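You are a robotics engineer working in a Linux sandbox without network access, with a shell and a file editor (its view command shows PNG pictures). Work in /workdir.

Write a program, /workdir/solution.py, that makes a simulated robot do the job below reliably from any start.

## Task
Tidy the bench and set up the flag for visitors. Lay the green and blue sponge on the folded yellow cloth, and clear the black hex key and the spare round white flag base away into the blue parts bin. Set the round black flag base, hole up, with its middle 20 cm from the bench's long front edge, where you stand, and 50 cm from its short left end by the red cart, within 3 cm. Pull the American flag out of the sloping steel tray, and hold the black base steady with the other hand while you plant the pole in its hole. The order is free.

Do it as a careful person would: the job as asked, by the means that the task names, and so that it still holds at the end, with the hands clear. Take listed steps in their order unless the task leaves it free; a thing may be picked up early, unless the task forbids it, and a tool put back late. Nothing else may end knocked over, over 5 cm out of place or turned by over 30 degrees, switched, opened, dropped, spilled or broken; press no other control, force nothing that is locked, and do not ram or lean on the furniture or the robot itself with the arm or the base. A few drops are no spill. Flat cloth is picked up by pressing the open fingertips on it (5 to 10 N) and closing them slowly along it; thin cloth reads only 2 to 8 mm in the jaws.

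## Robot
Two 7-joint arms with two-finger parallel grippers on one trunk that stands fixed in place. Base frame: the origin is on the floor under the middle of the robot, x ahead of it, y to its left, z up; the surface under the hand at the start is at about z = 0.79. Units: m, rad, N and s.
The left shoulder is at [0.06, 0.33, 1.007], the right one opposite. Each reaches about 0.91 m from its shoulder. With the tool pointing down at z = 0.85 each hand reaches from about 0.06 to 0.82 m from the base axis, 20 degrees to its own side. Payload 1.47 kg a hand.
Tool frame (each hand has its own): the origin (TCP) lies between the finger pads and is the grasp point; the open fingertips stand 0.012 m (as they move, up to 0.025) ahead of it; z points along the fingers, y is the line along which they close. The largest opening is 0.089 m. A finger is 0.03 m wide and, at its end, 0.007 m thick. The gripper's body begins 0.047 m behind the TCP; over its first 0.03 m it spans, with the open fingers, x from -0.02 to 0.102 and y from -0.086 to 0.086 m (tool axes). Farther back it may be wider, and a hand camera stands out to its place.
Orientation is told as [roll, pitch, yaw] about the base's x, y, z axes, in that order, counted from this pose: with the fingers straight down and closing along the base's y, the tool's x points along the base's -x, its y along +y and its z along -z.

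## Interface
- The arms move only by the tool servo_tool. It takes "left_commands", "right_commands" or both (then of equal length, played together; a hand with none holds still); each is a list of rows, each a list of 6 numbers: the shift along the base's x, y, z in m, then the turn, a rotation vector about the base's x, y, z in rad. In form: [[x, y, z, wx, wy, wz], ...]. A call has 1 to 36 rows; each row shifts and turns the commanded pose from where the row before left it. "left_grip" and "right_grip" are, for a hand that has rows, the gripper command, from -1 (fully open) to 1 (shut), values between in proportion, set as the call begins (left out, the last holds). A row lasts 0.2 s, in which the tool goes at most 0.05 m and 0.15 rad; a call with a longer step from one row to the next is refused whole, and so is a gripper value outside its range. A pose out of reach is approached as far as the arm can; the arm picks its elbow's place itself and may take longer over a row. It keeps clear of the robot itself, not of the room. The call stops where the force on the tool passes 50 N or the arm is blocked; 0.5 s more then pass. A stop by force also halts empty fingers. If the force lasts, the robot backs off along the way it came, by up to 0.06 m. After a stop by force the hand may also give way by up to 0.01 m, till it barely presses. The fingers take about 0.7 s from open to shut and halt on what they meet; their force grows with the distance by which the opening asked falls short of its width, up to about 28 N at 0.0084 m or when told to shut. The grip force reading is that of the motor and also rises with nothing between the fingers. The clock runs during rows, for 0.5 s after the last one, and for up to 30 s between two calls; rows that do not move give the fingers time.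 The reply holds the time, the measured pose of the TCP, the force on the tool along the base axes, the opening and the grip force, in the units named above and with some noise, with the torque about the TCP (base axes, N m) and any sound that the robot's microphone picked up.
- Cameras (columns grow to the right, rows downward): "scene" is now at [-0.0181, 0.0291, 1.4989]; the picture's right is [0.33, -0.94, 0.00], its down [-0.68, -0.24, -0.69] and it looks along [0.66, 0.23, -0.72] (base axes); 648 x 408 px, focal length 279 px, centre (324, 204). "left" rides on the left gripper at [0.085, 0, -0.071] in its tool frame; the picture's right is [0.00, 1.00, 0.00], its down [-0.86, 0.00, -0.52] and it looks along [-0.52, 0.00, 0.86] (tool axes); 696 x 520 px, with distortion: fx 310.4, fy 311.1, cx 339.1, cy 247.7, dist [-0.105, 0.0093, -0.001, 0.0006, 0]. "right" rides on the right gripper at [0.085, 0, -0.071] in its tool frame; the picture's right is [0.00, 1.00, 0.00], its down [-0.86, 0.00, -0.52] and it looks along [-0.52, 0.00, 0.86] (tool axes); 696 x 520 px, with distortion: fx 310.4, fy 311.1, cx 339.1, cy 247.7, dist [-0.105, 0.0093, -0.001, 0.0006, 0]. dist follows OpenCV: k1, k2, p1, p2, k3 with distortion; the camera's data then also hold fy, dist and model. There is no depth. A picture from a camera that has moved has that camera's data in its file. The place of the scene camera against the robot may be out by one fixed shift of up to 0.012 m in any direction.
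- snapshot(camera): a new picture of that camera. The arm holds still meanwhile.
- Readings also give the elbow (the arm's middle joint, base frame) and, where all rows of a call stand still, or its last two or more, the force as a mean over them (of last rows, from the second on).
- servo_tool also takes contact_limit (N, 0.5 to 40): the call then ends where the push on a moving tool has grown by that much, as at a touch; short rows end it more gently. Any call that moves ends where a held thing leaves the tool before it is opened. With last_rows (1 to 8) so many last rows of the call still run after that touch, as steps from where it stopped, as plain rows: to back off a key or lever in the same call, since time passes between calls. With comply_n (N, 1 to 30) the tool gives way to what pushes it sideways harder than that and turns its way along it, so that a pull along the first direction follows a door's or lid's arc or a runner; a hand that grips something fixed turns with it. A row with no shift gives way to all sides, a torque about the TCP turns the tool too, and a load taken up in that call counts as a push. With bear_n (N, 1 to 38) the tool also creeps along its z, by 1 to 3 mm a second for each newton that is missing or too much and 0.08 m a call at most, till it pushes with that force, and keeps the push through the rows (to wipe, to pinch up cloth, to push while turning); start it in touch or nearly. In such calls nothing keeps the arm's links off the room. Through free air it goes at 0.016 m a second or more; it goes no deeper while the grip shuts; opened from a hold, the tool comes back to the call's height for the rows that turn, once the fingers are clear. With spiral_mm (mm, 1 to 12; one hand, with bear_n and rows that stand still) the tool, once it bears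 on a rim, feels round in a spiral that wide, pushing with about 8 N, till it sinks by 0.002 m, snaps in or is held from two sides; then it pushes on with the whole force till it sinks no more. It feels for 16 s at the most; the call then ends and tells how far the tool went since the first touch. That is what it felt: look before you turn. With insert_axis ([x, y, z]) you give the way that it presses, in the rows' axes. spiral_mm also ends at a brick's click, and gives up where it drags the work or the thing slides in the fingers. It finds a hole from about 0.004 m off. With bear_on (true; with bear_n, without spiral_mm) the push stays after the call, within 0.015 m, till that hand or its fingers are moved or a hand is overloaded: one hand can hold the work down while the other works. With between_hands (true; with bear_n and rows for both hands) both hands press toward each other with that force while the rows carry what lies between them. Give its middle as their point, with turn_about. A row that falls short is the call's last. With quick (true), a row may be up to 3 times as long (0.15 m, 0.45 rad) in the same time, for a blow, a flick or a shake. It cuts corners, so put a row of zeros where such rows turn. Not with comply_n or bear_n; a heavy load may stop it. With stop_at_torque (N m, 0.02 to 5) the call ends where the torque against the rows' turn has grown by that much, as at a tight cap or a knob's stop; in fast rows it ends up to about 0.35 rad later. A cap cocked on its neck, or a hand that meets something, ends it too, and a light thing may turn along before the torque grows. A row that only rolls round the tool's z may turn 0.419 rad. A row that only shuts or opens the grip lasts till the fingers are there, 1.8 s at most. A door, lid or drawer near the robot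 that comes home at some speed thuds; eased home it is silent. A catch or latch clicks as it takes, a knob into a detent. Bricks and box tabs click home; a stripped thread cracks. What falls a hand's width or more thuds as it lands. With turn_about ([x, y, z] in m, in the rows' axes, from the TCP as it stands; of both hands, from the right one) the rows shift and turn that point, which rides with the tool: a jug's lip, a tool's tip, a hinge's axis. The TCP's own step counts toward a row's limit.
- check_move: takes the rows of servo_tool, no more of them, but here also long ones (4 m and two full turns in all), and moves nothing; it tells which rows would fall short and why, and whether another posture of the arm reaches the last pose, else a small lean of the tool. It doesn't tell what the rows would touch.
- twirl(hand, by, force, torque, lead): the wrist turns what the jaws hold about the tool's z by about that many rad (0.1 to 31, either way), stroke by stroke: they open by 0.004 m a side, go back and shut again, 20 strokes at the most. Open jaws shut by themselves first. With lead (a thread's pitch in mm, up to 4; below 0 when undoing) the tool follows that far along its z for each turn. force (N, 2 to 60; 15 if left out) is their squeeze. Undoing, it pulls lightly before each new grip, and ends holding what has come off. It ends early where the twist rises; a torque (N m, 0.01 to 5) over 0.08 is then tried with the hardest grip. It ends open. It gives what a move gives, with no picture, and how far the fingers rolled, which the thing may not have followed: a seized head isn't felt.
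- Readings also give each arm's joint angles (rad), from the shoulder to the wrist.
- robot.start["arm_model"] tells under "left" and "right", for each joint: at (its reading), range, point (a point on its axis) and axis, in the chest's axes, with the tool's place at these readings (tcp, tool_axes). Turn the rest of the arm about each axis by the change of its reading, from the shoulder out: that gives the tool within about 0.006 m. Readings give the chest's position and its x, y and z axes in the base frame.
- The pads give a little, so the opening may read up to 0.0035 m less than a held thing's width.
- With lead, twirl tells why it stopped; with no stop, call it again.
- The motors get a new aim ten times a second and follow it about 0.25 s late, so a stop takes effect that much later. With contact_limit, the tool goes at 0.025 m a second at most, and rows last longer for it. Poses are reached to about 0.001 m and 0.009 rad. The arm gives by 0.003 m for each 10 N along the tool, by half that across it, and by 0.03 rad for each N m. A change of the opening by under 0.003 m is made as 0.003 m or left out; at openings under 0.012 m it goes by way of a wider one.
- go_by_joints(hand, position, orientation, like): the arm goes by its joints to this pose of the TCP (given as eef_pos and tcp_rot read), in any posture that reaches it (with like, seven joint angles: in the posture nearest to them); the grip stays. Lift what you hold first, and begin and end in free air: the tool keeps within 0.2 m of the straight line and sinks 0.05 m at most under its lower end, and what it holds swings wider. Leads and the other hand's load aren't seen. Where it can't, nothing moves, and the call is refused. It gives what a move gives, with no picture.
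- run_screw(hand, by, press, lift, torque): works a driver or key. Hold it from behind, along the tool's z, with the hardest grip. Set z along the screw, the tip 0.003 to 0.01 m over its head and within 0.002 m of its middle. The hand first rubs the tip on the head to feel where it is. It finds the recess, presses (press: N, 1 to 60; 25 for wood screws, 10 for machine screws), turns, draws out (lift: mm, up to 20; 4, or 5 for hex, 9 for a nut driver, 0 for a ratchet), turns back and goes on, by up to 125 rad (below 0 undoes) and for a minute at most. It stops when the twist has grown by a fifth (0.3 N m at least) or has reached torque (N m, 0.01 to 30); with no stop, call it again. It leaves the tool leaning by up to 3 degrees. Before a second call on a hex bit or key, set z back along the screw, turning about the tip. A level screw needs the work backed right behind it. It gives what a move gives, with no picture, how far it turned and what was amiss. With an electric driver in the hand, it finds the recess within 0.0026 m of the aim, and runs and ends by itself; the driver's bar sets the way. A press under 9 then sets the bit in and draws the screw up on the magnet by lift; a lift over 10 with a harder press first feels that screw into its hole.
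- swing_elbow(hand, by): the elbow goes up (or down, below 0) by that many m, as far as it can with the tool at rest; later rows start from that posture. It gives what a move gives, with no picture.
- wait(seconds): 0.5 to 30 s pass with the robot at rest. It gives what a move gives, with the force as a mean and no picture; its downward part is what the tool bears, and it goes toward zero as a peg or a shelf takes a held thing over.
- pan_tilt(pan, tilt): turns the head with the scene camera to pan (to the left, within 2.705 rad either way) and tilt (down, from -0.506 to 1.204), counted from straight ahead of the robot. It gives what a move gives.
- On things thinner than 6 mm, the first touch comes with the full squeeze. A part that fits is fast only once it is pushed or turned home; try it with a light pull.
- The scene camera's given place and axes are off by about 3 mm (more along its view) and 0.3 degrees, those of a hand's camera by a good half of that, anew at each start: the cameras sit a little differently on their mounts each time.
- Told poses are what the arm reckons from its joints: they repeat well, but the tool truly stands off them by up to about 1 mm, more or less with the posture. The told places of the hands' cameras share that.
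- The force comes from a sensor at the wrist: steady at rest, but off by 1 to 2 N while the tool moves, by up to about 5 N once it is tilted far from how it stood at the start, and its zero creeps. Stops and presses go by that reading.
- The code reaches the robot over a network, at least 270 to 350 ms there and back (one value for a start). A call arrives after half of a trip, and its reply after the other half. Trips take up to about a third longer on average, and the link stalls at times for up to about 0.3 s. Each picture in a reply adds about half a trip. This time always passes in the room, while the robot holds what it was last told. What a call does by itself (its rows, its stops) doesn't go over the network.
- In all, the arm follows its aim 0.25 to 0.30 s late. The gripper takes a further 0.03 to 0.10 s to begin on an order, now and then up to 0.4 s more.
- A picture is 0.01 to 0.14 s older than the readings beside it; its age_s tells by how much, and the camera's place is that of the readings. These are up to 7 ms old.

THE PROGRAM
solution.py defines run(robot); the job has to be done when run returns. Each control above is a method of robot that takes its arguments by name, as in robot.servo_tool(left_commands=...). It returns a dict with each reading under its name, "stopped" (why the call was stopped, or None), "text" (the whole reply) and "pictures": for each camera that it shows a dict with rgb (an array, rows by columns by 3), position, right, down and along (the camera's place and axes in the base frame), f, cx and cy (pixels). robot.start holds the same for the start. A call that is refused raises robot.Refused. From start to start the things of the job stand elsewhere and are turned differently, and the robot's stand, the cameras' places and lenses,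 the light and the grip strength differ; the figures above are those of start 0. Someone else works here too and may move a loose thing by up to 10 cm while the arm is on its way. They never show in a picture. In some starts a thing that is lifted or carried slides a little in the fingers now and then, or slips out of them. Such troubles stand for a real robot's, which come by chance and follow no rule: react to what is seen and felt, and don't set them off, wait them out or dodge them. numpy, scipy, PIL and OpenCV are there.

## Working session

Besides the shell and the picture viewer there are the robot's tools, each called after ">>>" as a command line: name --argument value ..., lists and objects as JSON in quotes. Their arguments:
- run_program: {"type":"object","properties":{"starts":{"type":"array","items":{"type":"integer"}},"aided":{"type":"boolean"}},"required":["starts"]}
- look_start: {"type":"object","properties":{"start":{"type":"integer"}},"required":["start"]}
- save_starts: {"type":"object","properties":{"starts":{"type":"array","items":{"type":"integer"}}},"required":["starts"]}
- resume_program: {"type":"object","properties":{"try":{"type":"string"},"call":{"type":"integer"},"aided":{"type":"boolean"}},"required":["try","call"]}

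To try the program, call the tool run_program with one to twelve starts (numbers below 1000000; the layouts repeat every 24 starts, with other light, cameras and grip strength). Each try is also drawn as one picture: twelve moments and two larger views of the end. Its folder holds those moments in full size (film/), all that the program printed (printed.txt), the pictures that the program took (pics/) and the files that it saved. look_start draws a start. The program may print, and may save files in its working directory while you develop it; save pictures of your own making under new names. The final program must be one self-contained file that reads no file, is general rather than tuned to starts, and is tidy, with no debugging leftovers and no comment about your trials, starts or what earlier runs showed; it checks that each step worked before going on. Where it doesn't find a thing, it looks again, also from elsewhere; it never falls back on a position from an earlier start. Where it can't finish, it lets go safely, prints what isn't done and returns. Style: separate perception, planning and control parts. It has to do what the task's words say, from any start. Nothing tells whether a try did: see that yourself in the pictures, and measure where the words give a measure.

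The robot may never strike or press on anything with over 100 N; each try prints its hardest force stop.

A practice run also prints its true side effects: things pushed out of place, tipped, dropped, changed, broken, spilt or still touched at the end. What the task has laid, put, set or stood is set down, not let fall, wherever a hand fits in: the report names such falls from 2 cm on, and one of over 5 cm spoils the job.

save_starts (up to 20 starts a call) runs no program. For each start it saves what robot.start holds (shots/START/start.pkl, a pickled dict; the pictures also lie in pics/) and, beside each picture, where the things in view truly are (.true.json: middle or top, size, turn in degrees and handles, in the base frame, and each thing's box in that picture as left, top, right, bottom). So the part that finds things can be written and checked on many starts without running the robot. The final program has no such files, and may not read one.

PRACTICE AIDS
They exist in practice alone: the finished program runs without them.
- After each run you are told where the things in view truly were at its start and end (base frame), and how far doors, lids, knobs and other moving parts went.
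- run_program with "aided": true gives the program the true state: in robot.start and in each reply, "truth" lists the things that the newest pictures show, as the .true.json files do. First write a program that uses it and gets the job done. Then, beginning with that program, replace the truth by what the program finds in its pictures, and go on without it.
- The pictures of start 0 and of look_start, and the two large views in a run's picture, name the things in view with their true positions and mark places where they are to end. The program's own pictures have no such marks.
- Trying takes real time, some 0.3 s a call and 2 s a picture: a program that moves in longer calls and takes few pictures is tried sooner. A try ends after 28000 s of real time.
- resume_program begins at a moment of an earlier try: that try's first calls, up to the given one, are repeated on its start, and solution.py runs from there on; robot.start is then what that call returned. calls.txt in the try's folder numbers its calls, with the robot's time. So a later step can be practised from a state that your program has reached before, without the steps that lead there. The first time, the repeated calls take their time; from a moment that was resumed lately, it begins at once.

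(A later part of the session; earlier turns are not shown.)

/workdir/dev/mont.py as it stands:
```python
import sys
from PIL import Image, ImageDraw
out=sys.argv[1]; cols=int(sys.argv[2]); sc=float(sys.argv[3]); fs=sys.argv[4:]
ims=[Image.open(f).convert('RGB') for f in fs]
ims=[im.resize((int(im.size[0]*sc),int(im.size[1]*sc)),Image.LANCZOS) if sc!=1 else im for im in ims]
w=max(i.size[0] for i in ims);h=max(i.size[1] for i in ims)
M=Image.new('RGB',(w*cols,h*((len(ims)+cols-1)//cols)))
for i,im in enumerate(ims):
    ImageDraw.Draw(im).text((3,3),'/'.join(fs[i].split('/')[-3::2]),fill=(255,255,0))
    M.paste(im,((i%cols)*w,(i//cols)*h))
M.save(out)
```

```bash
cd /workdir; sed -n 330,620p src/p2_perception.py; cat dev/devlog.py dev/build.py dev/ed.py
```

```text
    def rate(self, view, bench, place):
        fitted, in_sight = self.fit(view, bench, place, [place.yaw], 0.003)
        return fitted.quality if in_sight > 0.15 else None


@dataclass
class DiscFinder:
    """Finds a flag base as a circle along which `strength` is greater inside than outside."""
    strength: object
    contrast: float
    least_quality: float
    least_rating: float = 0.33

    def rings(self, sheet, layer, centres, offsets):
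        """The layer, in units of the least contrast, along circles that lie so far outside the rim."""
        circle = ring(1, 0, 32)[:, :2]
        return [sheet.read(layer, centres[..., None, :] + (DISC_RADIUS + r) * circle) / self.contrast for r in offsets]

    def search(self, view, bench, area, z, least_seen):
        step = 0.001 if np.ptp(area, axis=0).max() < 0.4 else 0.0015
        sheet = Sheet.level(view, widen(area, 0.05), z + DISC_THICK / 2, step)
        layer = np.where(sheet.clear, cv2.blur(self.strength(sheet), (3, 3)), np.nan)

        def score(centres):
            *inside, near, far = self.rings(sheet, layer, centres, (-0.0035, -0.0015, 0.0005, 0.005, 0.011))
            shading = 1.3 * np.fmax(near - far, 0)
            return mean_seen(np.clip(np.max(inside, 0) - near - shading, -1, 1), least_seen)

        def sharpness(centre):
            inside, outside = self.rings(sheet, layer, centre, (-0.0018, 0.0018))
            return np.nansum(np.clip(inside - outside, -1, 2))

        filled = cv2.blur(np.nan_to_num(np.minimum(layer, 2 * self.contrast)), (int(0.05 / step),) * 2)
        likely = (filled > 0.2 * self.contrast) & within(area, sheet.points) & on_top(bench, sheet.points)
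        centres = sheet.points[::2, ::2][likely[::2, ::2]][:, :2]
        if not len(centres):
            return None
        centre, _ = climb(sharpness, centres[np.argmax(score(centres))], (0.002, 0.002), 3, 4)
        return Place(np.r_[centre, z], 0.0, float(score(centre)))

    def find(self, view, bench, area, z):
        return self.search(view, bench, area, z, 24)

    def rate(self, view, bench, place):
        if view.sees(place.to_base(ring(DISC_RADIUS, DISC_THICK))) < 0.3:
            return None
        found = self.search(view, bench, around(place.point, 0.007), place.point[2], 8)
        return found.quality if found else 0.0


def darkness(sheet):
    colourful = (np.abs(sheet.red) > 0.2) | (np.abs(sheet.blue - 0.05) > 0.27)
    return np.where(colourful, -0.1, 2.5 * sheet.blue - sheet.light)


def whiteness(sheet):
    return sheet.light - 1.5 * (np.abs(sheet.blue - 0.07) + np.abs(sheet.red))


class KeyFinder:
    """Finds the hex key as a dark L on even ground. Its place is the middle of the long arm,
    with yaw toward the bend; form is 1 where the short arm turns left, else -1."""
    least_quality, least_rating = 0.8, 0.5

    def __init__(self):
        half = KEY_LONG / 2
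        stations = np.array([(a, 0) for a in np.linspace(0.004 - half, half - 0.012, 10)]
                            + [(half, b) for b in (0.012, 0.020, KEY_SHORT - 0.005)]
                            + [(-half - 0.01, 0), (half + 0.012, 0), (half, KEY_SHORT + 0.01), (half, -0.011)])
        across = 0.007 * np.array([(0, 1)] * 10 + [(1, 0)] * 3 + [(0, 1)] * 2 + [(1, 0)] * 2)
        self.probes = np.stack([stations, stations + across, stations - across])

    @staticmethod
    def layer(view, area, z):
        sheet = Sheet.level(view, widen(area, 0.07), z + KEY_THICK / 2, 0.001)
        colour = np.maximum(np.abs(sheet.red) - 0.15, 0) + np.maximum(-sheet.blue - 0.12, 0)
        layer = cv2.blur(1.5 * np.clip(sheet.blue, -0.15, 0.15) - sheet.light - 2 * colour, (3, 3))
        return sheet, layer

    def ridges(self, sheet, layer, centres, yaw, form):
        """How far each station stands out from both its sides; nan where it is hidden."""
        points = centres[..., None, None, :] + (self.probes * (1, form)) @ turn(UP * yaw)[:2, :2].T
        middle, left, right = np.moveaxis(sheet.read(layer, points), -2, 0)
        tints = sheet.read(sheet.tint, points[..., 1:, :, :])
        unlike = 0.5 * np.abs(left - right) + np.maximum(np.ptp(tints, axis=-2) - 0.08, 0)
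        return middle - np.maximum(left, right) - unlike

    def score(self, sheet, layer, centres, yaw, form, full=0.15):
        r = np.clip(self.ridges(sheet, layer, centres, yaw, form) / full, -0.5, 1)
        return (0.6 * mean_seen(r[..., :10], 7) + 0.4 * mean_seen(r[..., 10:13], 2.5)
                - 0.4 * mean_seen(np.maximum(r[..., 13:], 0), 4))

    def find(self, view, bench, area, z):
        sheet, layer = self.layer(view, area, z)
        thin = cv2.morphologyEx(layer, cv2.MORPH_TOPHAT, cv2.getStructuringElement(cv2.MORPH_ELLIPSE, (13, 13)))
        crest = (thin > 0.12) & (thin >= cv2.dilate(thin, np.ones((3, 3), np.uint8)) * 0.97)
        layer = np.where(sheet.clear, layer, np.nan)
        centres = sheet.points[crest & sheet.clear & within(area, sheet.points) & on_top(bench, sheet.points, 0.005)]
        if not len(centres):
            return None
        centres = centres[np.unique(np.round(centres / 0.002), axis=0, return_index=True)[1], :2]
        centres = centres[np.argsort(-sheet.read(thin, centres))[:2500]]
        leads = []
        for yaw, form in itertools.product(np.radians(np.arange(0, 360, 4)), (1, -1)):
            scores = self.score(sheet, layer, centres, yaw, form)
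            leads.append((scores.max(), *centres[np.argmax(scores)], yaw, form))
        found = []
        for _, x, y, yaw, form in sorted(leads, reverse=True)[:5]:
            state, _ = climb(lambda s, f=form: self.score(sheet, layer, s[:2], s[2], f, 0.6),
                             (x, y, yaw), (0.002, 0.002, 0.03), 2)
            quality = float(self.score(sheet, layer, state[:2], state[2], form))
            found.append(Place(np.r_[state[:2], z], state[2], quality, form))
        return max(found, key=lambda place: place.quality)

    def rate(self, view, bench, place):
        sheet, layer = self.layer(view, around(place.point, 0.0), place.point[2])
        centres = place.to_base(box((0,), np.linspace(-0.006, 0.006, 13), (0,)))[:, :2]
        ridges = np.vstack([self.ridges(sheet, np.where(sheet.clear, layer, np.nan), centres, place.yaw + slant,
                                        place.form)[:, :10] for slant in (-0.05, 0, 0.05)])
        if np.isfinite(ridges).sum(1).max() < 3:
            return None
        return float(mean_seen(np.clip(ridges / 0.1, -0.5, 1), 3).max())


def plane_through(a, b, c):
    normal = unit(np.cross(b - a, c - a))
    return np.r_[normal, -normal @ a]


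def nearest_in(planes, point):
    """The point nearest to the given one that lies in all these planes."""
    planes = np.array(planes)
    return point - np.linalg.pinv(planes[:, :3], 0.05) @ (planes[:, :3] @ point + planes[:, 3])


def pole_in(planes, guess):
    """The pole nearest to the guess that lies in all these planes."""
    tip, upper = (nearest_in(planes, guess.at(distance)) for distance in (0.0, POLE_GRIP))
    return Pole(tip, unit(upper - tip))


def sideways_slope(layer):
    return cv2.Sobel(cv2.GaussianBlur(layer, (0, 0), 0.8, sigmaY=1.5), cv2.CV_32F, 1, 0) / 8


def rod_strength(sheet):
    """How much each cell looks like the middle of a beige rod that runs down the sheet."""
    edges = np.hypot(sideways_slope(sheet.light), 2 * sideways_slope(sheet.blue))
    half = int(round(POLE_RADIUS / sheet.step))
    light, red, blue = (cv2.blur(layer, (half + 2, 7)) for layer in (sheet.light, sheet.red, sheet.blue))
    beige = np.maximum(ramp(-blue, -0.05, 0.12), 0.7 * ramp(light - sheet.view.glare, -0.08, 0.02))
    beige *= ramp(0.25 - np.abs(red - 0.06), 0, 0.1) * ramp(blue, -0.7, -0.5)
    both = np.sqrt(np.roll(edges, half, 1) * np.roll(edges, -half, 1))
    return (beige * both / (both + 0.04)).astype(np.float32)


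def sight_pole(view, guess, span, reach, lean):
    """The plane in which a camera sees the bare pole, or None. It is sought over a span of its
    length, within a reach to each side of the guess and within a lean against it."""
    sheet = Sheet.facing(view, guess.at(np.mean(span)), guess.axis, (span[1] - span[0], 2 * reach), 0.0005)
    strength = np.where(sheet.clear, rod_strength(sheet) - 0.15, 0).astype(np.float32)
    rows = np.arange(len(strength), dtype=np.float32)[:, None]
    from_middle = rows - rows.mean()

    def along(layer, columns, slope):
        cells = np.broadcast_arrays(np.float32(columns + slope * from_middle), rows)
        return cv2.remap(layer, np.dstack(cells), None, cv2.INTER_CUBIC)

    slopes = np.arange(-lean, lean, 2 / len(rows))
    sums = np.array([along(strength, np.arange(strength.shape[1]), slope).sum(0) for slope in slopes])
    best, column = np.unravel_index(np.argmax(sums), sums.shape)
    (column, slope), total = climb(lambda line: along(strength, *line).sum(), (column, slopes[best]),
                                   (0.5, 1 / len(rows)), 3)
    seen = along(sheet.clear.astype(np.float32), column, slope).sum()
    dev_log("pole line", "rival", round(float(np.delete(sums, np.arange(max(int(column) - 16, 0), min(int(column) + 16, sums.shape[1])), 1).max(initial=0)) * sheet.step, 4), round(total * sheet.step, 4), round(total / max(seen, 1), 2), "seen", round(seen * sheet.step, 3), "off", round(column * sheet.step - reach, 4), "slope", round(slope, 3))  #DEV
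    if total * sheet.step < 0.008 or total < 0.2 * seen:
        return None
    ends = [sheet.corner + np.array([rows.mean() + s, column + slope * s]) * sheet.step @ sheet.axes for s in (-50, 50)]
    return plane_through(view.position, *ends)


def with_tip(view, pole):
    """The pole with its end where the camera, from the side of the flag, sees it end."""
    sheet = Sheet.facing(view, pole.tip, pole.axis, (0.11, 0.02), 0.0005)
    strength = rod_strength(sheet)[:, 18:23].max(1)
    row = np.argmin(np.cumsum(strength - 0.6 * np.median(strength[-40:])))
    sight = unit(view.position - pole.tip) @ pole.axis
    near_rim = POLE_RADIUS * sight / np.sqrt(1 - sight ** 2)
    return Pole(pole.at((row + 1) * sheet.step - 0.055 + near_rim), pole.axis)


def sight_base(view, place):
    """The upright plane through the camera about which a flag base looks the same on both sides."""
    sheet = Sheet.facing(view, place.point + UP * 0.015, UP, (0.17, 0.11), 0.0004)
    near = cv2.dilate(sheet.outline(parts_of("black", place)[:1]).astype(np.uint8), np.ones((27, 27), np.uint8))
    slopes = sideways_slope(sheet.light) * near * sheet.clear
    shifts = np.arange(-30, 31)
    likeness = np.array([np.sqrt(np.maximum(-slopes * np.roll(slopes[:, ::-1], s, 1), 0)).sum() for s in shifts])
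    best = 1 + np.argmax(likeness[1:-1])
    before, peak, after = likeness[best - 1:best + 2]
    shift = shifts[best] + np.clip(0.5 * (after - before) / (2 * peak - before - after + 1e-9), -1, 1)
    middle = sheet.corner + (slopes.shape[1] - 1 + shift) / 2 * sheet.step * sheet.axes[1]
    dev_log("base line", round((slopes.shape[1] - 1 + shift) / 2 * sheet.step - 0.055, 4), "peak", round(peak / np.median(likeness), 2))  #DEV
    return plane_through(view.position, middle, middle + UP)


SPONGE_FORMS = (SPONGE, (SPONGE[0], SPONGE[2], SPONGE[1]), (SPONGE[1], SPONGE[2], SPONGE[0]))
FINDERS = {
    "bin": ColouredFinder(is_blue, bin_votes, {None: BIN_WALLS + [block((0.14, 0.09, 0.005))]},
                          0.004, np.arange(24) * np.pi / 12, 0.72),
    "cloth": ColouredFinder(is_yellow, cloth_votes, {None: PARTS["cloth"]}, 0.003, np.arange(6) * np.pi / 12, 0.65),
    "block": ColouredFinder(is_wood, plain_votes(is_wood), {None: PARTS["block"][:1]}, 0.002, (-0.2, 0, 0.2), 0.45),
    "scale": ColouredFinder(is_slate, plain_votes(is_slate), {None: PARTS["scale"]}, 0.012, (-0.15, 0, 0.15), 0.68),
    "sponge": ColouredFinder(is_sponge, sponge_votes, {form: [block(form)] for form in SPONGE_FORMS},
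                             0.0012, np.arange(12) * np.pi / 12, 0.8),
    "white": DiscFinder(whiteness, 0.4, 0.7),
    "black": DiscFinder(darkness, 0.14, 0.6),
    "key": KeyFinder()}


def best_of(places):
    return max(filter(None, places), key=lambda place: place.quality, default=None)


class Scene:
    """What is known of the bench and of the things on it."""

    def __init__(self, bench):
        self.bench = bench
        self.places = {}
        self.flag_solids = [bench.to_base(OVER_TRAY)]
        self.tray = [half_spaces(bench.to_base(part)) for part in TRAY]
        self.surrounds = [half_spaces(bench.to_base(part)) for part in SURROUNDS]
        self.trunk = [half_spaces(part) for part in TRUNK]

    def goal(self):
        return self.bench.to_base((*GOAL_ON_BENCH, 0))

    def upright_in_tray(self):
        """A pole that stands square on the tray's upper end: where to begin looking for the flag."""
        return Pole(self.bench.to_base(TRAY_TOP_CORNER), turn(UP * self.bench.yaw) @ TRAY_NORMAL)

    def lies_on(self, support, point, margin=0.0):
        if support not in self.places:
            return False
        size = {"cloth": CLOTH, "bin": BIN}[support]
        return bool(np.all(np.abs(self.places[support].to_local(point)[:2]) < np.array(size[:2]) / 2 - margin))

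    def is_home(self, name):
        """Whether a thing lies where the job wants it."""
        point = self.places[name].point
        if HOMES[name] is None:
            return np.linalg.norm((point - self.goal())[:2]) < 0.018
        return self.lies_on(HOMES[name], point, 0.03 if name == "sponge" else 0.005)

    def things(self, without=(), margin=0.0):
        return [half_spaces(part) for name, place in self.places.items() if name not in without
                for part in parts_of(name, place, margin)]

    def solids(self, without=()):
        flag = [] if "flag" in without else [half_spaces(part) for part in self.flag_solids]
        return self.tray + self.surrounds + self.trunk * ("trunk" not in without) + self.things(without) + flag

    def masked(self, name, view):
        """The view without the other things, which could hide this one or be taken for it."""
        harmless = (name, "cloth", "key") + ("bin",) * (name == "white")
        return view.behind(self.surrounds + self.things(harmless, 0.005))

    def find_in(self, name, view, area):
        """A sighting in one view; where that falls on the cloth or the bin, one at that height."""
        finder, view = FINDERS[name], self.masked(name, view)
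        place = finder.find(view, self.bench, area, BENCH_Z)
        for support, heights in SUPPORTS.items() if place and name in HOMES else ():
            points = [view.cast(place.point, BENCH_Z + height) for height in heights]
            if self.lies_on(support, points[0]):
                return best_of(finder.find(view, self.bench, around(point, 0.05), point[2]) for point in points)
        return place

    def find(self, name, views, area=None):
        """The best sighting of a thing in these views, or None."""
        place = best_of(self.find_in(name, view, work_area(self.bench) if area is None else area) for view in views)
        return place if place and place.quality >= FINDERS[name].least_quality else None

    def is_gone(self, name, view):
        """Whether the view shows that a thing is no longer where it was."""
        rating = FINDERS[name].rate(self.masked(name, view), self.bench, self.places[name])
        dev_log("rate", name, rating)  #DEV
        return rating is not None and rating < FINDERS[name].least_rating
import time as _time, pickle as _pickle
np.set_printoptions(precision=4, suppress=True, linewidth=220)
DEV = {"n": 0, "truth": {}, "t0": _time.process_time(), "pics": 0, "bench_y": None}
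import builtins as _b, os as _os, sys as _sys
_LOG = _sys.stdout if _os.environ.get("DEVOUT") or _os.getcwd() == "/workdir" and __name__ == "solution" else open("log.txt", "w", buffering=1)
def dev_log(*a):
    _b.print(f"[{DEV['n']:3d}]", *a, file=_LOG)
def print(*a):
    _b.print(*a)
    if _LOG is not _sys.stdout: dev_log("PRINT", *a)
def dev_truth(reply):
    tr = reply.get("truth") if hasattr(reply, "get") else None
    if not tr: return
    things = tr["things"] if isinstance(tr, dict) and "things" in tr else tr
    if isinstance(things, dict): things = [t for v in things.values() for t in (v["things"] if isinstance(v, dict) else v)]
    for t in things:
        if not isinstance(t, dict): continue
        n = {'folded cleaning cloth': 'cloth', 'parts bin': 'bin', 'hex key': 'key', 'pin block': 'block', 'small american flag': 'flag', "black stand's hole": 'hole'}.get(t["name"], t["name"])
        if n == 'flag desk stand': DEV["truth"].setdefault('_stands', []).append(t); DEV["truth"]['_stands'] = DEV["truth"]['_stands'][-2:]
        DEV["truth"][n] = t
def dev_call(body, control, args, reply):
    DEV["n"] += 1
    dev_truth(reply)
    if control == "snapshot":
        cam = args["camera"]
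        _pickle.dump({"readings": {k: v for k, v in body.readings.items() if k not in ("pictures", "text")}, "truth": reply.get("truth"), "holds": {s: h and dict(h.__dict__, place=getattr(h, 'place', None) and h.place.__dict__) for s, h in body.holds.items()}}, open(f"state_{DEV['n']:03d}.pkl", "wb"))
        dev_log("   snap", cam); return
    side = args.get("hand") or ("left" if "left_commands" in args else "right")
    extra = {k: (round(v, 2) if isinstance(v, float) else v) for k, v in args.items() if k not in ("hand", "position", "orientation", "like", "left_commands", "right_commands")}
    sound = [l for l in reply["text"].split("\n") if "sound" in l.lower() or "heard" in l.lower() or "spiral" in l.lower() or "felt" in l.lower()]
    dev_log("  ", control[:5], side[0], extra or "", "p", body.reading(side, "eef_pos"), "w", body.width(side), "gf", body.reading(side, "grip_force"), "F", body.reading(side, "ft_force"), "t", reply["time"], "cpu", round(_time.process_time() - DEV["t0"]), ("STOP " + str(reply["stopped"])) if reply["stopped"] else "", sound or "")
def dev_seen(job, name, place):
    if not DEV["truth"]: dev_truth(job.start)
    if place is None: return dev_log("seen", name, None)
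    T = DEV["truth"]; t = T.get(name); e = ""
    if name in ("white", "black") and T.get('_stands'):
        t = min(T['_stands'], key=lambda t: np.linalg.norm(np.array(t["centre"][:2]) - place.point[:2]))
    if t and "centre" in t:
        c = np.array(t["centre"][:2])
        if name == "key" and "yaw" in t: c = c + .0155 * heading(np.radians(t['yaw'] - 90))[:2] - .001 * heading(np.radians(t['yaw']))[:2]
        e = f"err {np.round((place.point[:2] - c) * 1e3, 1)} tyaw {t.get('yaw')} tilt {t.get('tilt')}"
    dev_log("seen", name, place.point, f"yaw {np.degrees(place.yaw):.0f} q {place.quality:.2f}", place.form, e)
def dev_bench(job):
    dev_log("bench", job.scene.bench.point, round(np.degrees(job.scene.bench.yaw), 2), "goal", job.scene.goal())
def dev_plan(name, side, st, relay=False):
    z = st.axes[:, 2]
    dev_log("PLAN", name, side, "relay" if relay else "", "cost", round(float(st.cost), 2), st.point, "z", np.round(z, 2), "x", np.round(st.axes[:, 0], 2), "back", st.back, "q", np.round(st.joints, 2))
def dev_resume(robot, cls, start_no):
    """A job object for a resumed try: the arm model and the scene come from the saved start."""
    class Fake:
        Refused = robot.Refused
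        start = _pickle.load(open(f"/workdir/shots/{start_no}/start.pkl", "rb"))
    job = cls(Fake()); pictures = [Fake.start["pictures"][s] for s in SIDES]
    job.scene = Scene(job.bench_from(dict(zip(SIDES, pictures))))
    job.notice(FINDERS, [job.view(s, p) for s, p in zip(SIDES, pictures)])
    job.body.robot = robot; job.body.call("wait", seconds=0.5)
    return job
def dev_pole(what, pole):
    t = DEV["truth"].get("flag")
    dev_log("pole", what, pole.tip, pole.axis, "centre", pole.at(0.139), "truth", t and (t["centre"], t.get("tilt")), DEV["truth"].get("hole", {}).get("top"))
import sys,glob,re
final='final' in sys.argv
parts=[open(f).read().rstrip('\n')+'\n' for f in sorted(glob.glob('/workdir/src/p*.py'))]
if final:
    s='\n\n'.join(parts); s=''.join(l for l in s.splitlines(True) if not l.rstrip().endswith('#DEV'))
else:
    s='\n\n'.join(parts[:1]+[open('/workdir/dev/devlog.py').read()]+parts[1:])
    for a in sys.argv[1:]:
        if a.endswith('.py'): s+='\n\n'+open(a).read()
compile(s,'solution.py','exec'); open('/workdir/solution.py','w').write(s); print(len(s.splitlines()),'lines')
P1,P2,P3,P4,P5=['/workdir/src/'+n for n in ('p1_shapes.py','p2_perception.py','p3_planning.py','p4_control.py','p5_job.py')]
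def sub(p,a,b):
    s=open(p).read(); assert s.count(a)==1,(p,s.count(a),a); open(p,'w').write(s.replace(a,b))
def between(p,a,b,new):
    s=open(p).read(); assert s.count(a)==1,(p,s.count(a),a); i=s.index(a); j=s.index(b,i+1) if b else len(s); open(p,'w').write(s[:i]+new+s[j:])
```

>>> resume_program --try "022_start3" --call 119 --aided true

```text
start 3: the program ran to its end; ended at 332 s after 3 calls; force stops 0; side effects: flag is still touched; flag cloth is still touched; hex key was let fall 3 cm into its place; picture: runs/023_start3/film.png
truly, at the start (base frame, m): sponge middle [0.727, 0.075, 0.806]; folded cleaning cloth middle [0.376, 0.312, 0.8], turned 99.0 degrees; flag desk stand middle [0.659, -0.134, 0.806], turned -98.0 degrees; demo bench top [0.69, -0.26, 0.79], turned -90.0 degrees; small american flag middle [0.778, 0.182, 1.081], turned 124.0 degrees; black stand's hole top [0.659, -0.134, 0.797], turned -98.0 degrees; flag desk stand middle [0.634, 0.204, 0.806], turned 108.0 degrees; parts bin middle [0.381, -0.134, 0.822], turned -100.0 degrees; hex key middle [0.446, 0.13, 0.792], turned 1.0 degrees; bolt middle [0.384, -0.119, 0.803], turned -10.0 degrees; nut middle [0.357, -0.152, 0.798], turned -10.0 degrees; washer middle [0.402, -0.16, 0.795], turned -10.0 degrees
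truly, at the end (base frame, m): sponge middle [0.372, 0.327, 0.826]; folded cleaning cloth middle [0.377, 0.318, 0.8], turned 99.0 degrees; flag desk stand middle [0.517, -0.067, 0.806], turned -76.0 degrees; demo bench top [0.69, -0.26, 0.79], turned -90.0 degrees; small american flag middle [0.697, 0.2, 1.138], turned 124.0 degrees; black stand's hole top [0.517, -0.067, 0.797], turned -76.0 degrees; flag desk stand middle [0.374, -0.147, 0.821], turned 108.0 degrees; parts bin middle [0.38, -0.136, 0.822], turned -100.0 degrees; hex key middle [0.377, -0.13, 0.797], turned -11.0 degrees; flag cloth middle [0.719, 0.258, 1.162], its own corners [[0.695, 0.207, 1.148], [0.733, 0.297, 1.083], [0.802, 0.256, 1.146], [0.694, 0.232, 1.246]], 35% lying open; locating pin middle [0.844, 0.254, 0.968], turned -90.0 degrees; locating pin middle [0.877, 0.318, 0.951], turned -90.0 degrees; locating pin middle [0.877, 0.334, 0.947], turned -90.0 degrees; locating pin middle [0.877, 0.35, 0.943], turned -90.0 degrees; locating pin middle [0.877, 0.366, 0.939], turned -90.0 degrees; locating pin middle [0.877, 0.382, 0.934], turned -90.0 degrees
truly, parts that move: kitchen scale tare button slides from 0 (shut) to 2 (open) mm: -0 at the start, -0 to -0 on the way, -0 at the end; button slides from 0 (shut) to 2 (open) mm: -0 at the start, -0 to -0 on the way, -0 at the end
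```

```bash
cd /workdir; cat runs/023_start3/log.txt | cut -c1-700; ls runs/023_start3/pics; sed -n '/\[10[89]\]/,/\[125\]/p' runs/022_start3/log.txt | cut -c1-260
```

```text
[  0] seen bin [ 0.378  -0.1354  0.79  ] yaw 170 q 0.98 None 
[  0] seen cloth [0.3691 0.3085 0.79  ] yaw 10 q 0.95 None 
[  0] seen block [ 0.6294 -0.2957  0.79  ] yaw -6 q 0.86 None 
[  0] seen scale [ 0.8173 -0.279   0.79  ] yaw 0 q 0.83 None 
[  0] seen sponge [0.7234 0.073  0.79  ] yaw 127 q 0.96 (0.089, 0.06, 0.032) 
[  0] seen white [0.6349 0.206  0.79  ] yaw 0 q 1.00 None 
[  0] seen black [ 0.6546 -0.1352  0.79  ] yaw 0 q 0.98 None 
[  0] seen key [0.4434 0.1188 0.79  ] yaw 1 q 1.00 1 
[  1]    wait r {'seconds': 0.5} p [ 0.3299 -0.5702  1.1569] w 0.0399 gf 0.0 F [-0.8  0.1 -0.3] t 331.3 cpu 5  
[  2]    snap left
[  2] flag {'name': 'small american flag', 'centre': [0.697, 0.2, 1.138], 'size': [0.008, 0.008, 0.278], 'yaw': 124.0, 'tilt': 15, 'foot_top_z': [1.002, 1.274]} {'name': 'flag cloth', 'centre': [0.719, 0.26, 1.163], 'corners': [[0.801, 0.263, 1.146], [0.731, 0.302, 1.084], [0.68, 0.276, 1.13], [0.695, 0.207, 1.148]], 'top_z': 1.246, 'own_corners': [[0.695, 0.207, 1.148], [0.731, 0.302, 1.084], [0.801, 0.263, 1.146], [0.694, 0.232, 1.246]], 'lies_open': 0.36} [0.69   0.1945 1.108 ] [ 0.7157 -0.3543 -0.6019]
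[  3]    snap scene
154_left.json
154_left.png
155_scene.json
155_scene.png
[108]    snap left
[108] rate bin 0.875203312139583
[108] seen white [ 0.3712 -0.1366  0.804 ] yaw 0 q 0.90 None err [-2.8 10.4] tyaw 108.0 tilt 13
[109]    servo l {'left_grip': 0.24} p [ 0.3742 -0.1389  0.9625] w 0.0343 gf 0.0 F [ 0.7  0.6 -0.6] t 292.7 cpu 38  
[110]    go_by l  p [0.6785 0.2858 1.1282] w 0.0343 gf 0.1 F [ 0.1 -1.   3.5] t 296.7 cpu 38  
[111]    snap left
[111] pole line rival 0.0125 0.0637 0.53 seen 0.12 off -0.0173 slope -0.006
[112]    go_by l  p [0.6375 0.1977 1.1279] w 0.0343 gf 0.1 F [0.2 0.4 3.4] t 304.1 cpu 38  
[113]    snap left
[113] pole line rival 0.016 0.0787 0.66 seen 0.12 off -0.0124 slope -0.008
[113] pole in tray [0.7774 0.1486 0.9477] [0.0011 0.2514 0.9679] centre [0.7775 0.1836 1.0822] truth ([0.778, 0.182, 1.081], 15) [0.517, -0.067, 0.797]
[113] PLAN pole left  cost 0.19 [0.7696 0.1777 1.0511] z [ 0.72 -0.35 -0.6 ] x [-0.65 -0.02 -0.76] back [-0.0588  0.029   0.0246] q [ 0.42  0.15 -0.24  1.91  0.98  0.29  2.36]
[114]    go_by l  p [0.7109 0.207  1.0759] w 0.0343 gf 0.1 F [ 0.1 -0.3  3.5] t 311.5 cpu 39  
[115]    snap left
[115] pole line rival 0.0058 0.0678 0.68 seen 0.1 off 0.0005 slope 0.005
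[116]    servo l {'contact_limit': 3} p [0.7707 0.1779 1.0508] w 0.0343 gf 0.0 F [0.2 0.1 3.1] t 316.6 cpu 39  
[117]    servo l {'left_grip': 1.0} p [0.7702 0.1773 1.0512] w 0.005 gf 18.1 F [-0.4 -2.4  3.9] t 318.7 cpu 39  
[118]    servo l {'contact_limit': 12} p [0.7704 0.1938 1.1087] w 0.005 gf 18.1 F [ 0.1 -0.3  3.4] t 322.7 cpu 39  
[119]    servo l  p [0.6897 0.194  1.108 ] w 0.005 gf 17.9 F [ 0.3 -0.4  2.8] t 324.7 cpu 39  
[119] PLAN steady right  cost 0.17 [ 0.5157 -0.0689  0.837 ] z [-0.47  0.56 -0.68] x [ 0.44 -0.52 -0.73] back [ 0.0354 -0.0421  0.08  ] q [ 0.13  0.6  -0.    1.47  0.67  1.59  0.83]
[119] PLAN plant left  cost 1.88 [ 0.5064 -0.0648  0.9044] z [ 0.7  -0.25 -0.67] x [-0.63  0.23 -0.74] back [-0.0799  0.0291  0.085 ] q [ 0.36 -0.19  0.42  2.42 -1.14  0.29 -1.66]
[119] REFUSED go_by_joints it found no way there; nothing moved
[120]    go_by l  p [0.5732 0.0487 1.054 ] w 0.0043 gf 17.6 F [-0.1  0.1  2.8] t 331.6 cpu 40  
[120] REFUSED go_by_joints it found no way there; nothing moved
[121]    go_by l  p [ 0.5015 -0.0031  1.0242] w 0.0043 gf 18.3 F [-0.1  0.3  2.9] t 334.4 cpu 40  
[122]    go_by l  p [ 0.4267 -0.035   0.9895] w 0.0043 gf 17.5 F [0.  0.1 2.8] t 337.2 cpu 40  
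[123]    servo r {'right_grip': -0.03} p [ 0.3298 -0.5702  1.1568] w 0.0459 gf 0.1 F [-0.9  0.2 -0.4] t 339.1 cpu 40  
[124]    go_by r  p [ 0.5514 -0.1126  0.9875] w 0.0459 gf 0.1 F [-0.9 -0.3 -0.6] t 342.2 cpu 40  
[125]    go_by r  p [ 0.5505 -0.1109  0.9176] w 0.0459 gf 0.2 F [-0.9 -0.3 -0.8] t 344.2 cpu 40  
```

```bash
cd /workdir; python3 dev/mont.py /tmp/m.png 2 1.0 runs/023_start3/pics/154_left.png runs/023_start3/pics/155_scene.png; ls runs/022_start3/film runs/022_start3/pics | head -80
```

```text
runs/022_start3/film:
00_0s.png
01_29s.png
02_55s.png
03_83s.png
04_114s.png
05_147s.png
06_174s.png
07_222s.png
08_285s.png
09_363s.png
10_426s.png
11_504s.png

runs/022_start3/pics:
000_left.json
000_left.png
000_right.json
000_right.png
000_scene.json
000_scene.png
008_right.json
008_right.png
013_right.json
013_right.png
020_right.json
020_right.png
029_right.json
029_right.png
033_right.json
033_right.png
037_right.json
037_right.png
047_right.json
047_right.png
051_right.json
051_right.png
056_right.json
056_right.png
066_right.json
066_right.png
073_left.json
073_left.png
077_left.json
077_left.png
086_left.json
086_left.png
094_left.json
094_left.png
100_right.json
100_right.png
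104_right.json
104_right.png
115_right.json
115_right.png
120_left.json
120_left.png
124_left.json
124_left.png
130_left.json
130_left.png
138_left.json
138_left.png
141_left.json
141_left.png
144_left.json
144_left.png
146_left.json
146_left.png
161_right.json
161_right.png
163_left.json
163_left.png
164_right.json
164_right.png
168_left.json
168_left.png
169_right.json
169_right.png
173_left.json
```

View /tmp/m.png

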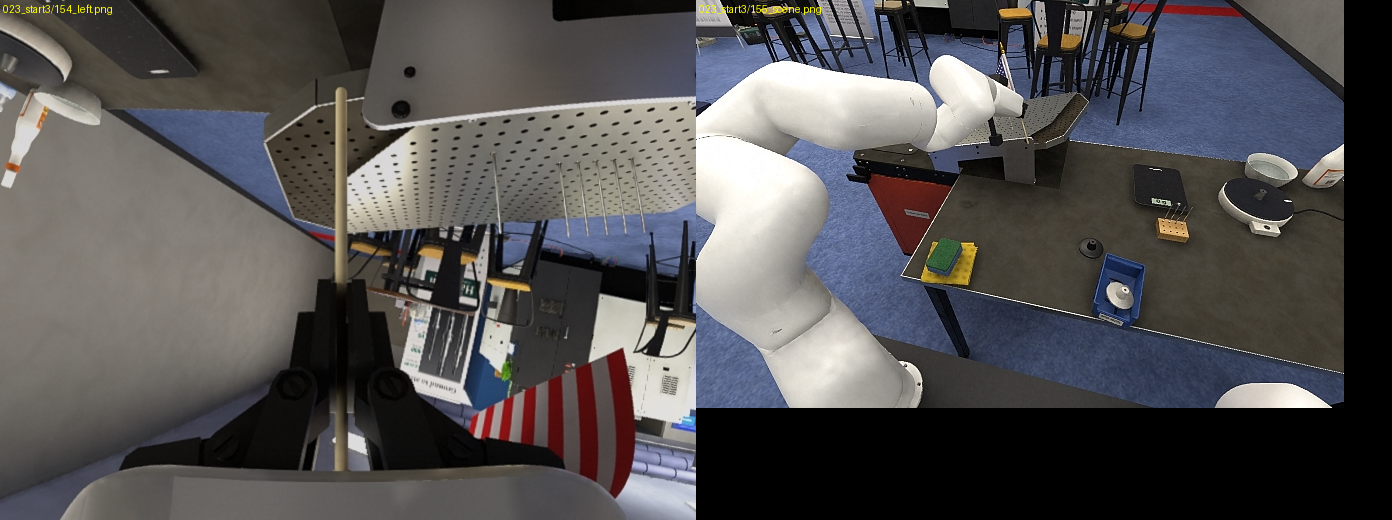

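```bash
cd /workdir; sed -n 117,128p runs/022_start3/calls.txt | cut -c1-300
```

```text
117 318.7 s servo_tool
118 322.7 s servo_tool
119 324.7 s servo_tool
120 331.6 s go_by_joints
121 334.4 s go_by_joints
122 337.2 s go_by_joints
123 339.1 s servo_tool
124 342.2 s go_by_joints
125 344.2 s go_by_joints
126 344.6 s snapshot
127 347.1 s servo_tool
128 347.4 s snapshot
```

>>> resume_program --try "022_start3" --call 120 --aided true

```text
start 3: the program ran to its end; ended at 338 s after 3 calls; force stops 0; side effects: flag is still touched; hex key was let fall 3 cm into its place; picture: runs/024_start3/film.png
truly, at the start (base frame, m): sponge middle [0.727, 0.075, 0.806]; folded cleaning cloth middle [0.376, 0.312, 0.8], turned 99.0 degrees; flag desk stand middle [0.659, -0.134, 0.806], turned -98.0 degrees; demo bench top [0.69, -0.26, 0.79], turned -90.0 degrees; small american flag middle [0.778, 0.182, 1.081], turned 124.0 degrees; black stand's hole top [0.659, -0.134, 0.797], turned -98.0 degrees; flag desk stand middle [0.634, 0.204, 0.806], turned 108.0 degrees; parts bin middle [0.381, -0.134, 0.822], turned -100.0 degrees; hex key middle [0.446, 0.13, 0.792], turned 1.0 degrees; bolt middle [0.384, -0.119, 0.803], turned -10.0 degrees; nut middle [0.357, -0.152, 0.798], turned -10.0 degrees; washer middle [0.402, -0.16, 0.795], turned -10.0 degrees
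truly, at the end (base frame, m): sponge middle [0.372, 0.327, 0.826]; folded cleaning cloth middle [0.377, 0.318, 0.8], turned 99.0 degrees; flag desk stand middle [0.517, -0.067, 0.806], turned -76.0 degrees; demo bench top [0.69, -0.26, 0.79], turned -90.0 degrees; small american flag middle [0.545, 0.055, 1.047], turned -105.0 degrees; black stand's hole top [0.517, -0.067, 0.797], turned -76.0 degrees; flag desk stand middle [0.374, -0.147, 0.821], turned 108.0 degrees; parts bin middle [0.38, -0.136, 0.822], turned -100.0 degrees; hex key middle [0.377, -0.13, 0.797], turned -11.0 degrees; flag cloth middle [0.494, 0.032, 1.012], its own corners [[0.532, 0.055, 1.05], [0.55, -0.024, 0.97], [0.483, 0.038, 0.926], [0.435, 0.082, 1.05]], 28% lying open; locating pin middle [0.844, 0.254, 0.968], turned -90.0 degrees; bolt middle [0.383, -0.121, 0.803], turned -10.0 degrees; washer middle [0.401, -0.162, 0.795], turned -10.0 degrees; locating pin middle [0.648, -0.274, 0.845], turned -90.0 degrees; locating pin middle [0.648, -0.292, 0.845], turned -90.0 degrees; locating pin middle [0.877, 0.318, 0.951], turned -90.0 degrees
```

```bash
cd /workdir; tail -3 runs/024_start3/log.txt | cut -c1-800; python3 dev/mont.py /tmp/m.png 2 1.0 runs/024_start3/pics/*_left.png runs/024_start3/pics/*_scene.png
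```

```text
[  2]    snap left
[  2] flag {'name': 'small american flag', 'centre': [0.545, 0.055, 1.047], 'size': [0.008, 0.008, 0.278], 'yaw': -105.0, 'tilt': 90, 'foot_top_z': [1.041, 1.053]} {'name': 'flag cloth', 'centre': [0.494, 0.032, 1.012], 'corners': [[0.55, -0.024, 0.97], [0.435, 0.082, 1.05], [0.433, 0.067, 1.045], [0.55, -0.024, 0.97]], 'top_z': 1.066, 'own_corners': [[0.532, 0.055, 1.05], [0.55, -0.024, 0.97], [0.483, 0.038, 0.926], [0.435, 0.082, 1.05]], 'lies_open': 0.28} [0.5731 0.0483 1.054 ] [ 0.6113 -0.2729 -0.7429]
[  3]    snap scene
```

View /tmp/m.png

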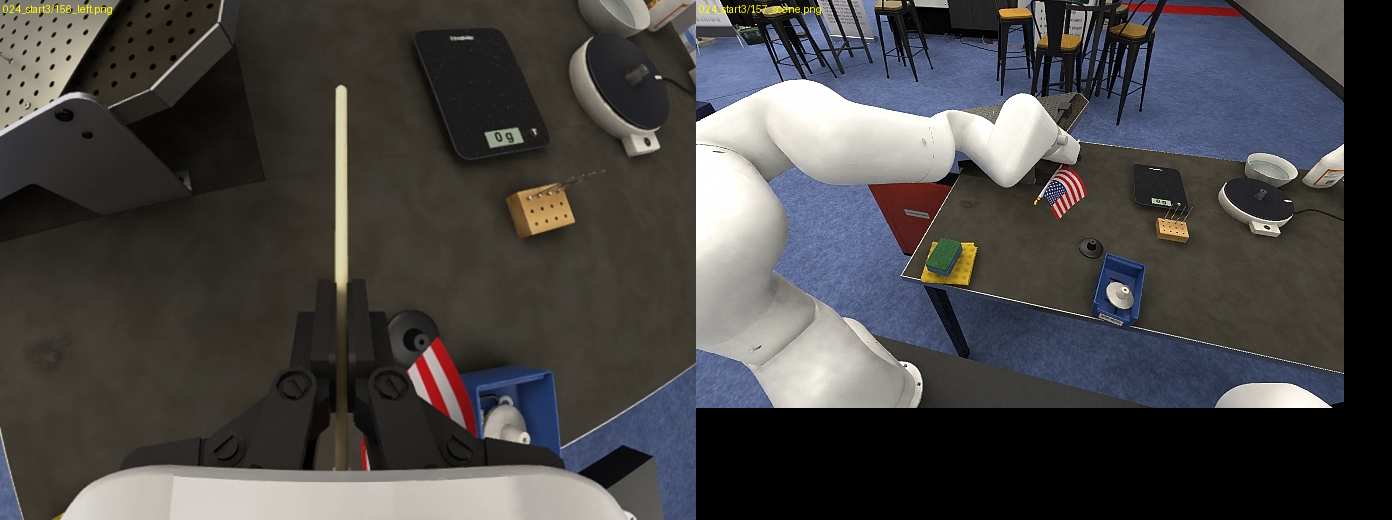

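>>> resume_program --try "022_start3" --call 121 --aided true

```text
start 3: the program ran to its end; ended at 340 s after 3 calls; force stops 0; side effects: flag is still touched; hex key was let fall 3 cm into its place; picture: runs/025_start3/film.png
truly, at the start (base frame, m): sponge middle [0.727, 0.075, 0.806]; folded cleaning cloth middle [0.376, 0.312, 0.8], turned 99.0 degrees; flag desk stand middle [0.659, -0.134, 0.806], turned -98.0 degrees; demo bench top [0.69, -0.26, 0.79], turned -90.0 degrees; small american flag middle [0.778, 0.182, 1.081], turned 124.0 degrees; black stand's hole top [0.659, -0.134, 0.797], turned -98.0 degrees; flag desk stand middle [0.634, 0.204, 0.806], turned 108.0 degrees; parts bin middle [0.381, -0.134, 0.822], turned -100.0 degrees; hex key middle [0.446, 0.13, 0.792], turned 1.0 degrees; bolt middle [0.384, -0.119, 0.803], turned -10.0 degrees; nut middle [0.357, -0.152, 0.798], turned -10.0 degrees; washer middle [0.402, -0.16, 0.795], turned -10.0 degrees
truly, at the end (base frame, m): sponge middle [0.372, 0.327, 0.826]; folded cleaning cloth middle [0.377, 0.318, 0.8], turned 99.0 degrees; flag desk stand middle [0.517, -0.067, 0.806], turned -76.0 degrees; demo bench top [0.69, -0.26, 0.79], turned -90.0 degrees; small american flag middle [0.501, 0.026, 1.033], turned -170.0 degrees; black stand's hole top [0.517, -0.067, 0.797], turned -76.0 degrees; flag desk stand middle [0.374, -0.147, 0.821], turned 108.0 degrees; parts bin middle [0.38, -0.136, 0.822], turned -100.0 degrees; hex key middle [0.377, -0.13, 0.797], turned -11.0 degrees; flag cloth middle [0.464, 0.087, 1.0], its own corners [[0.495, 0.036, 1.038], [0.439, 0.052, 0.92], [0.492, 0.138, 0.935], [0.474, 0.125, 1.081]], 25% lying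 open; bolt middle [0.383, -0.121, 0.803], turned -10.0 degrees; washer middle [0.401, -0.162, 0.795], turned -10.0 degrees; locating pin middle [0.648, -0.274, 0.845], turned -90.0 degrees; locating pin middle [0.648, -0.292, 0.845], turned -90.0 degrees; pin block middle [0.63, -0.301, 0.803], turned -90.0 degrees; locating pin middle [0.648, -0.31, 0.845], turned -90.0 degrees
```

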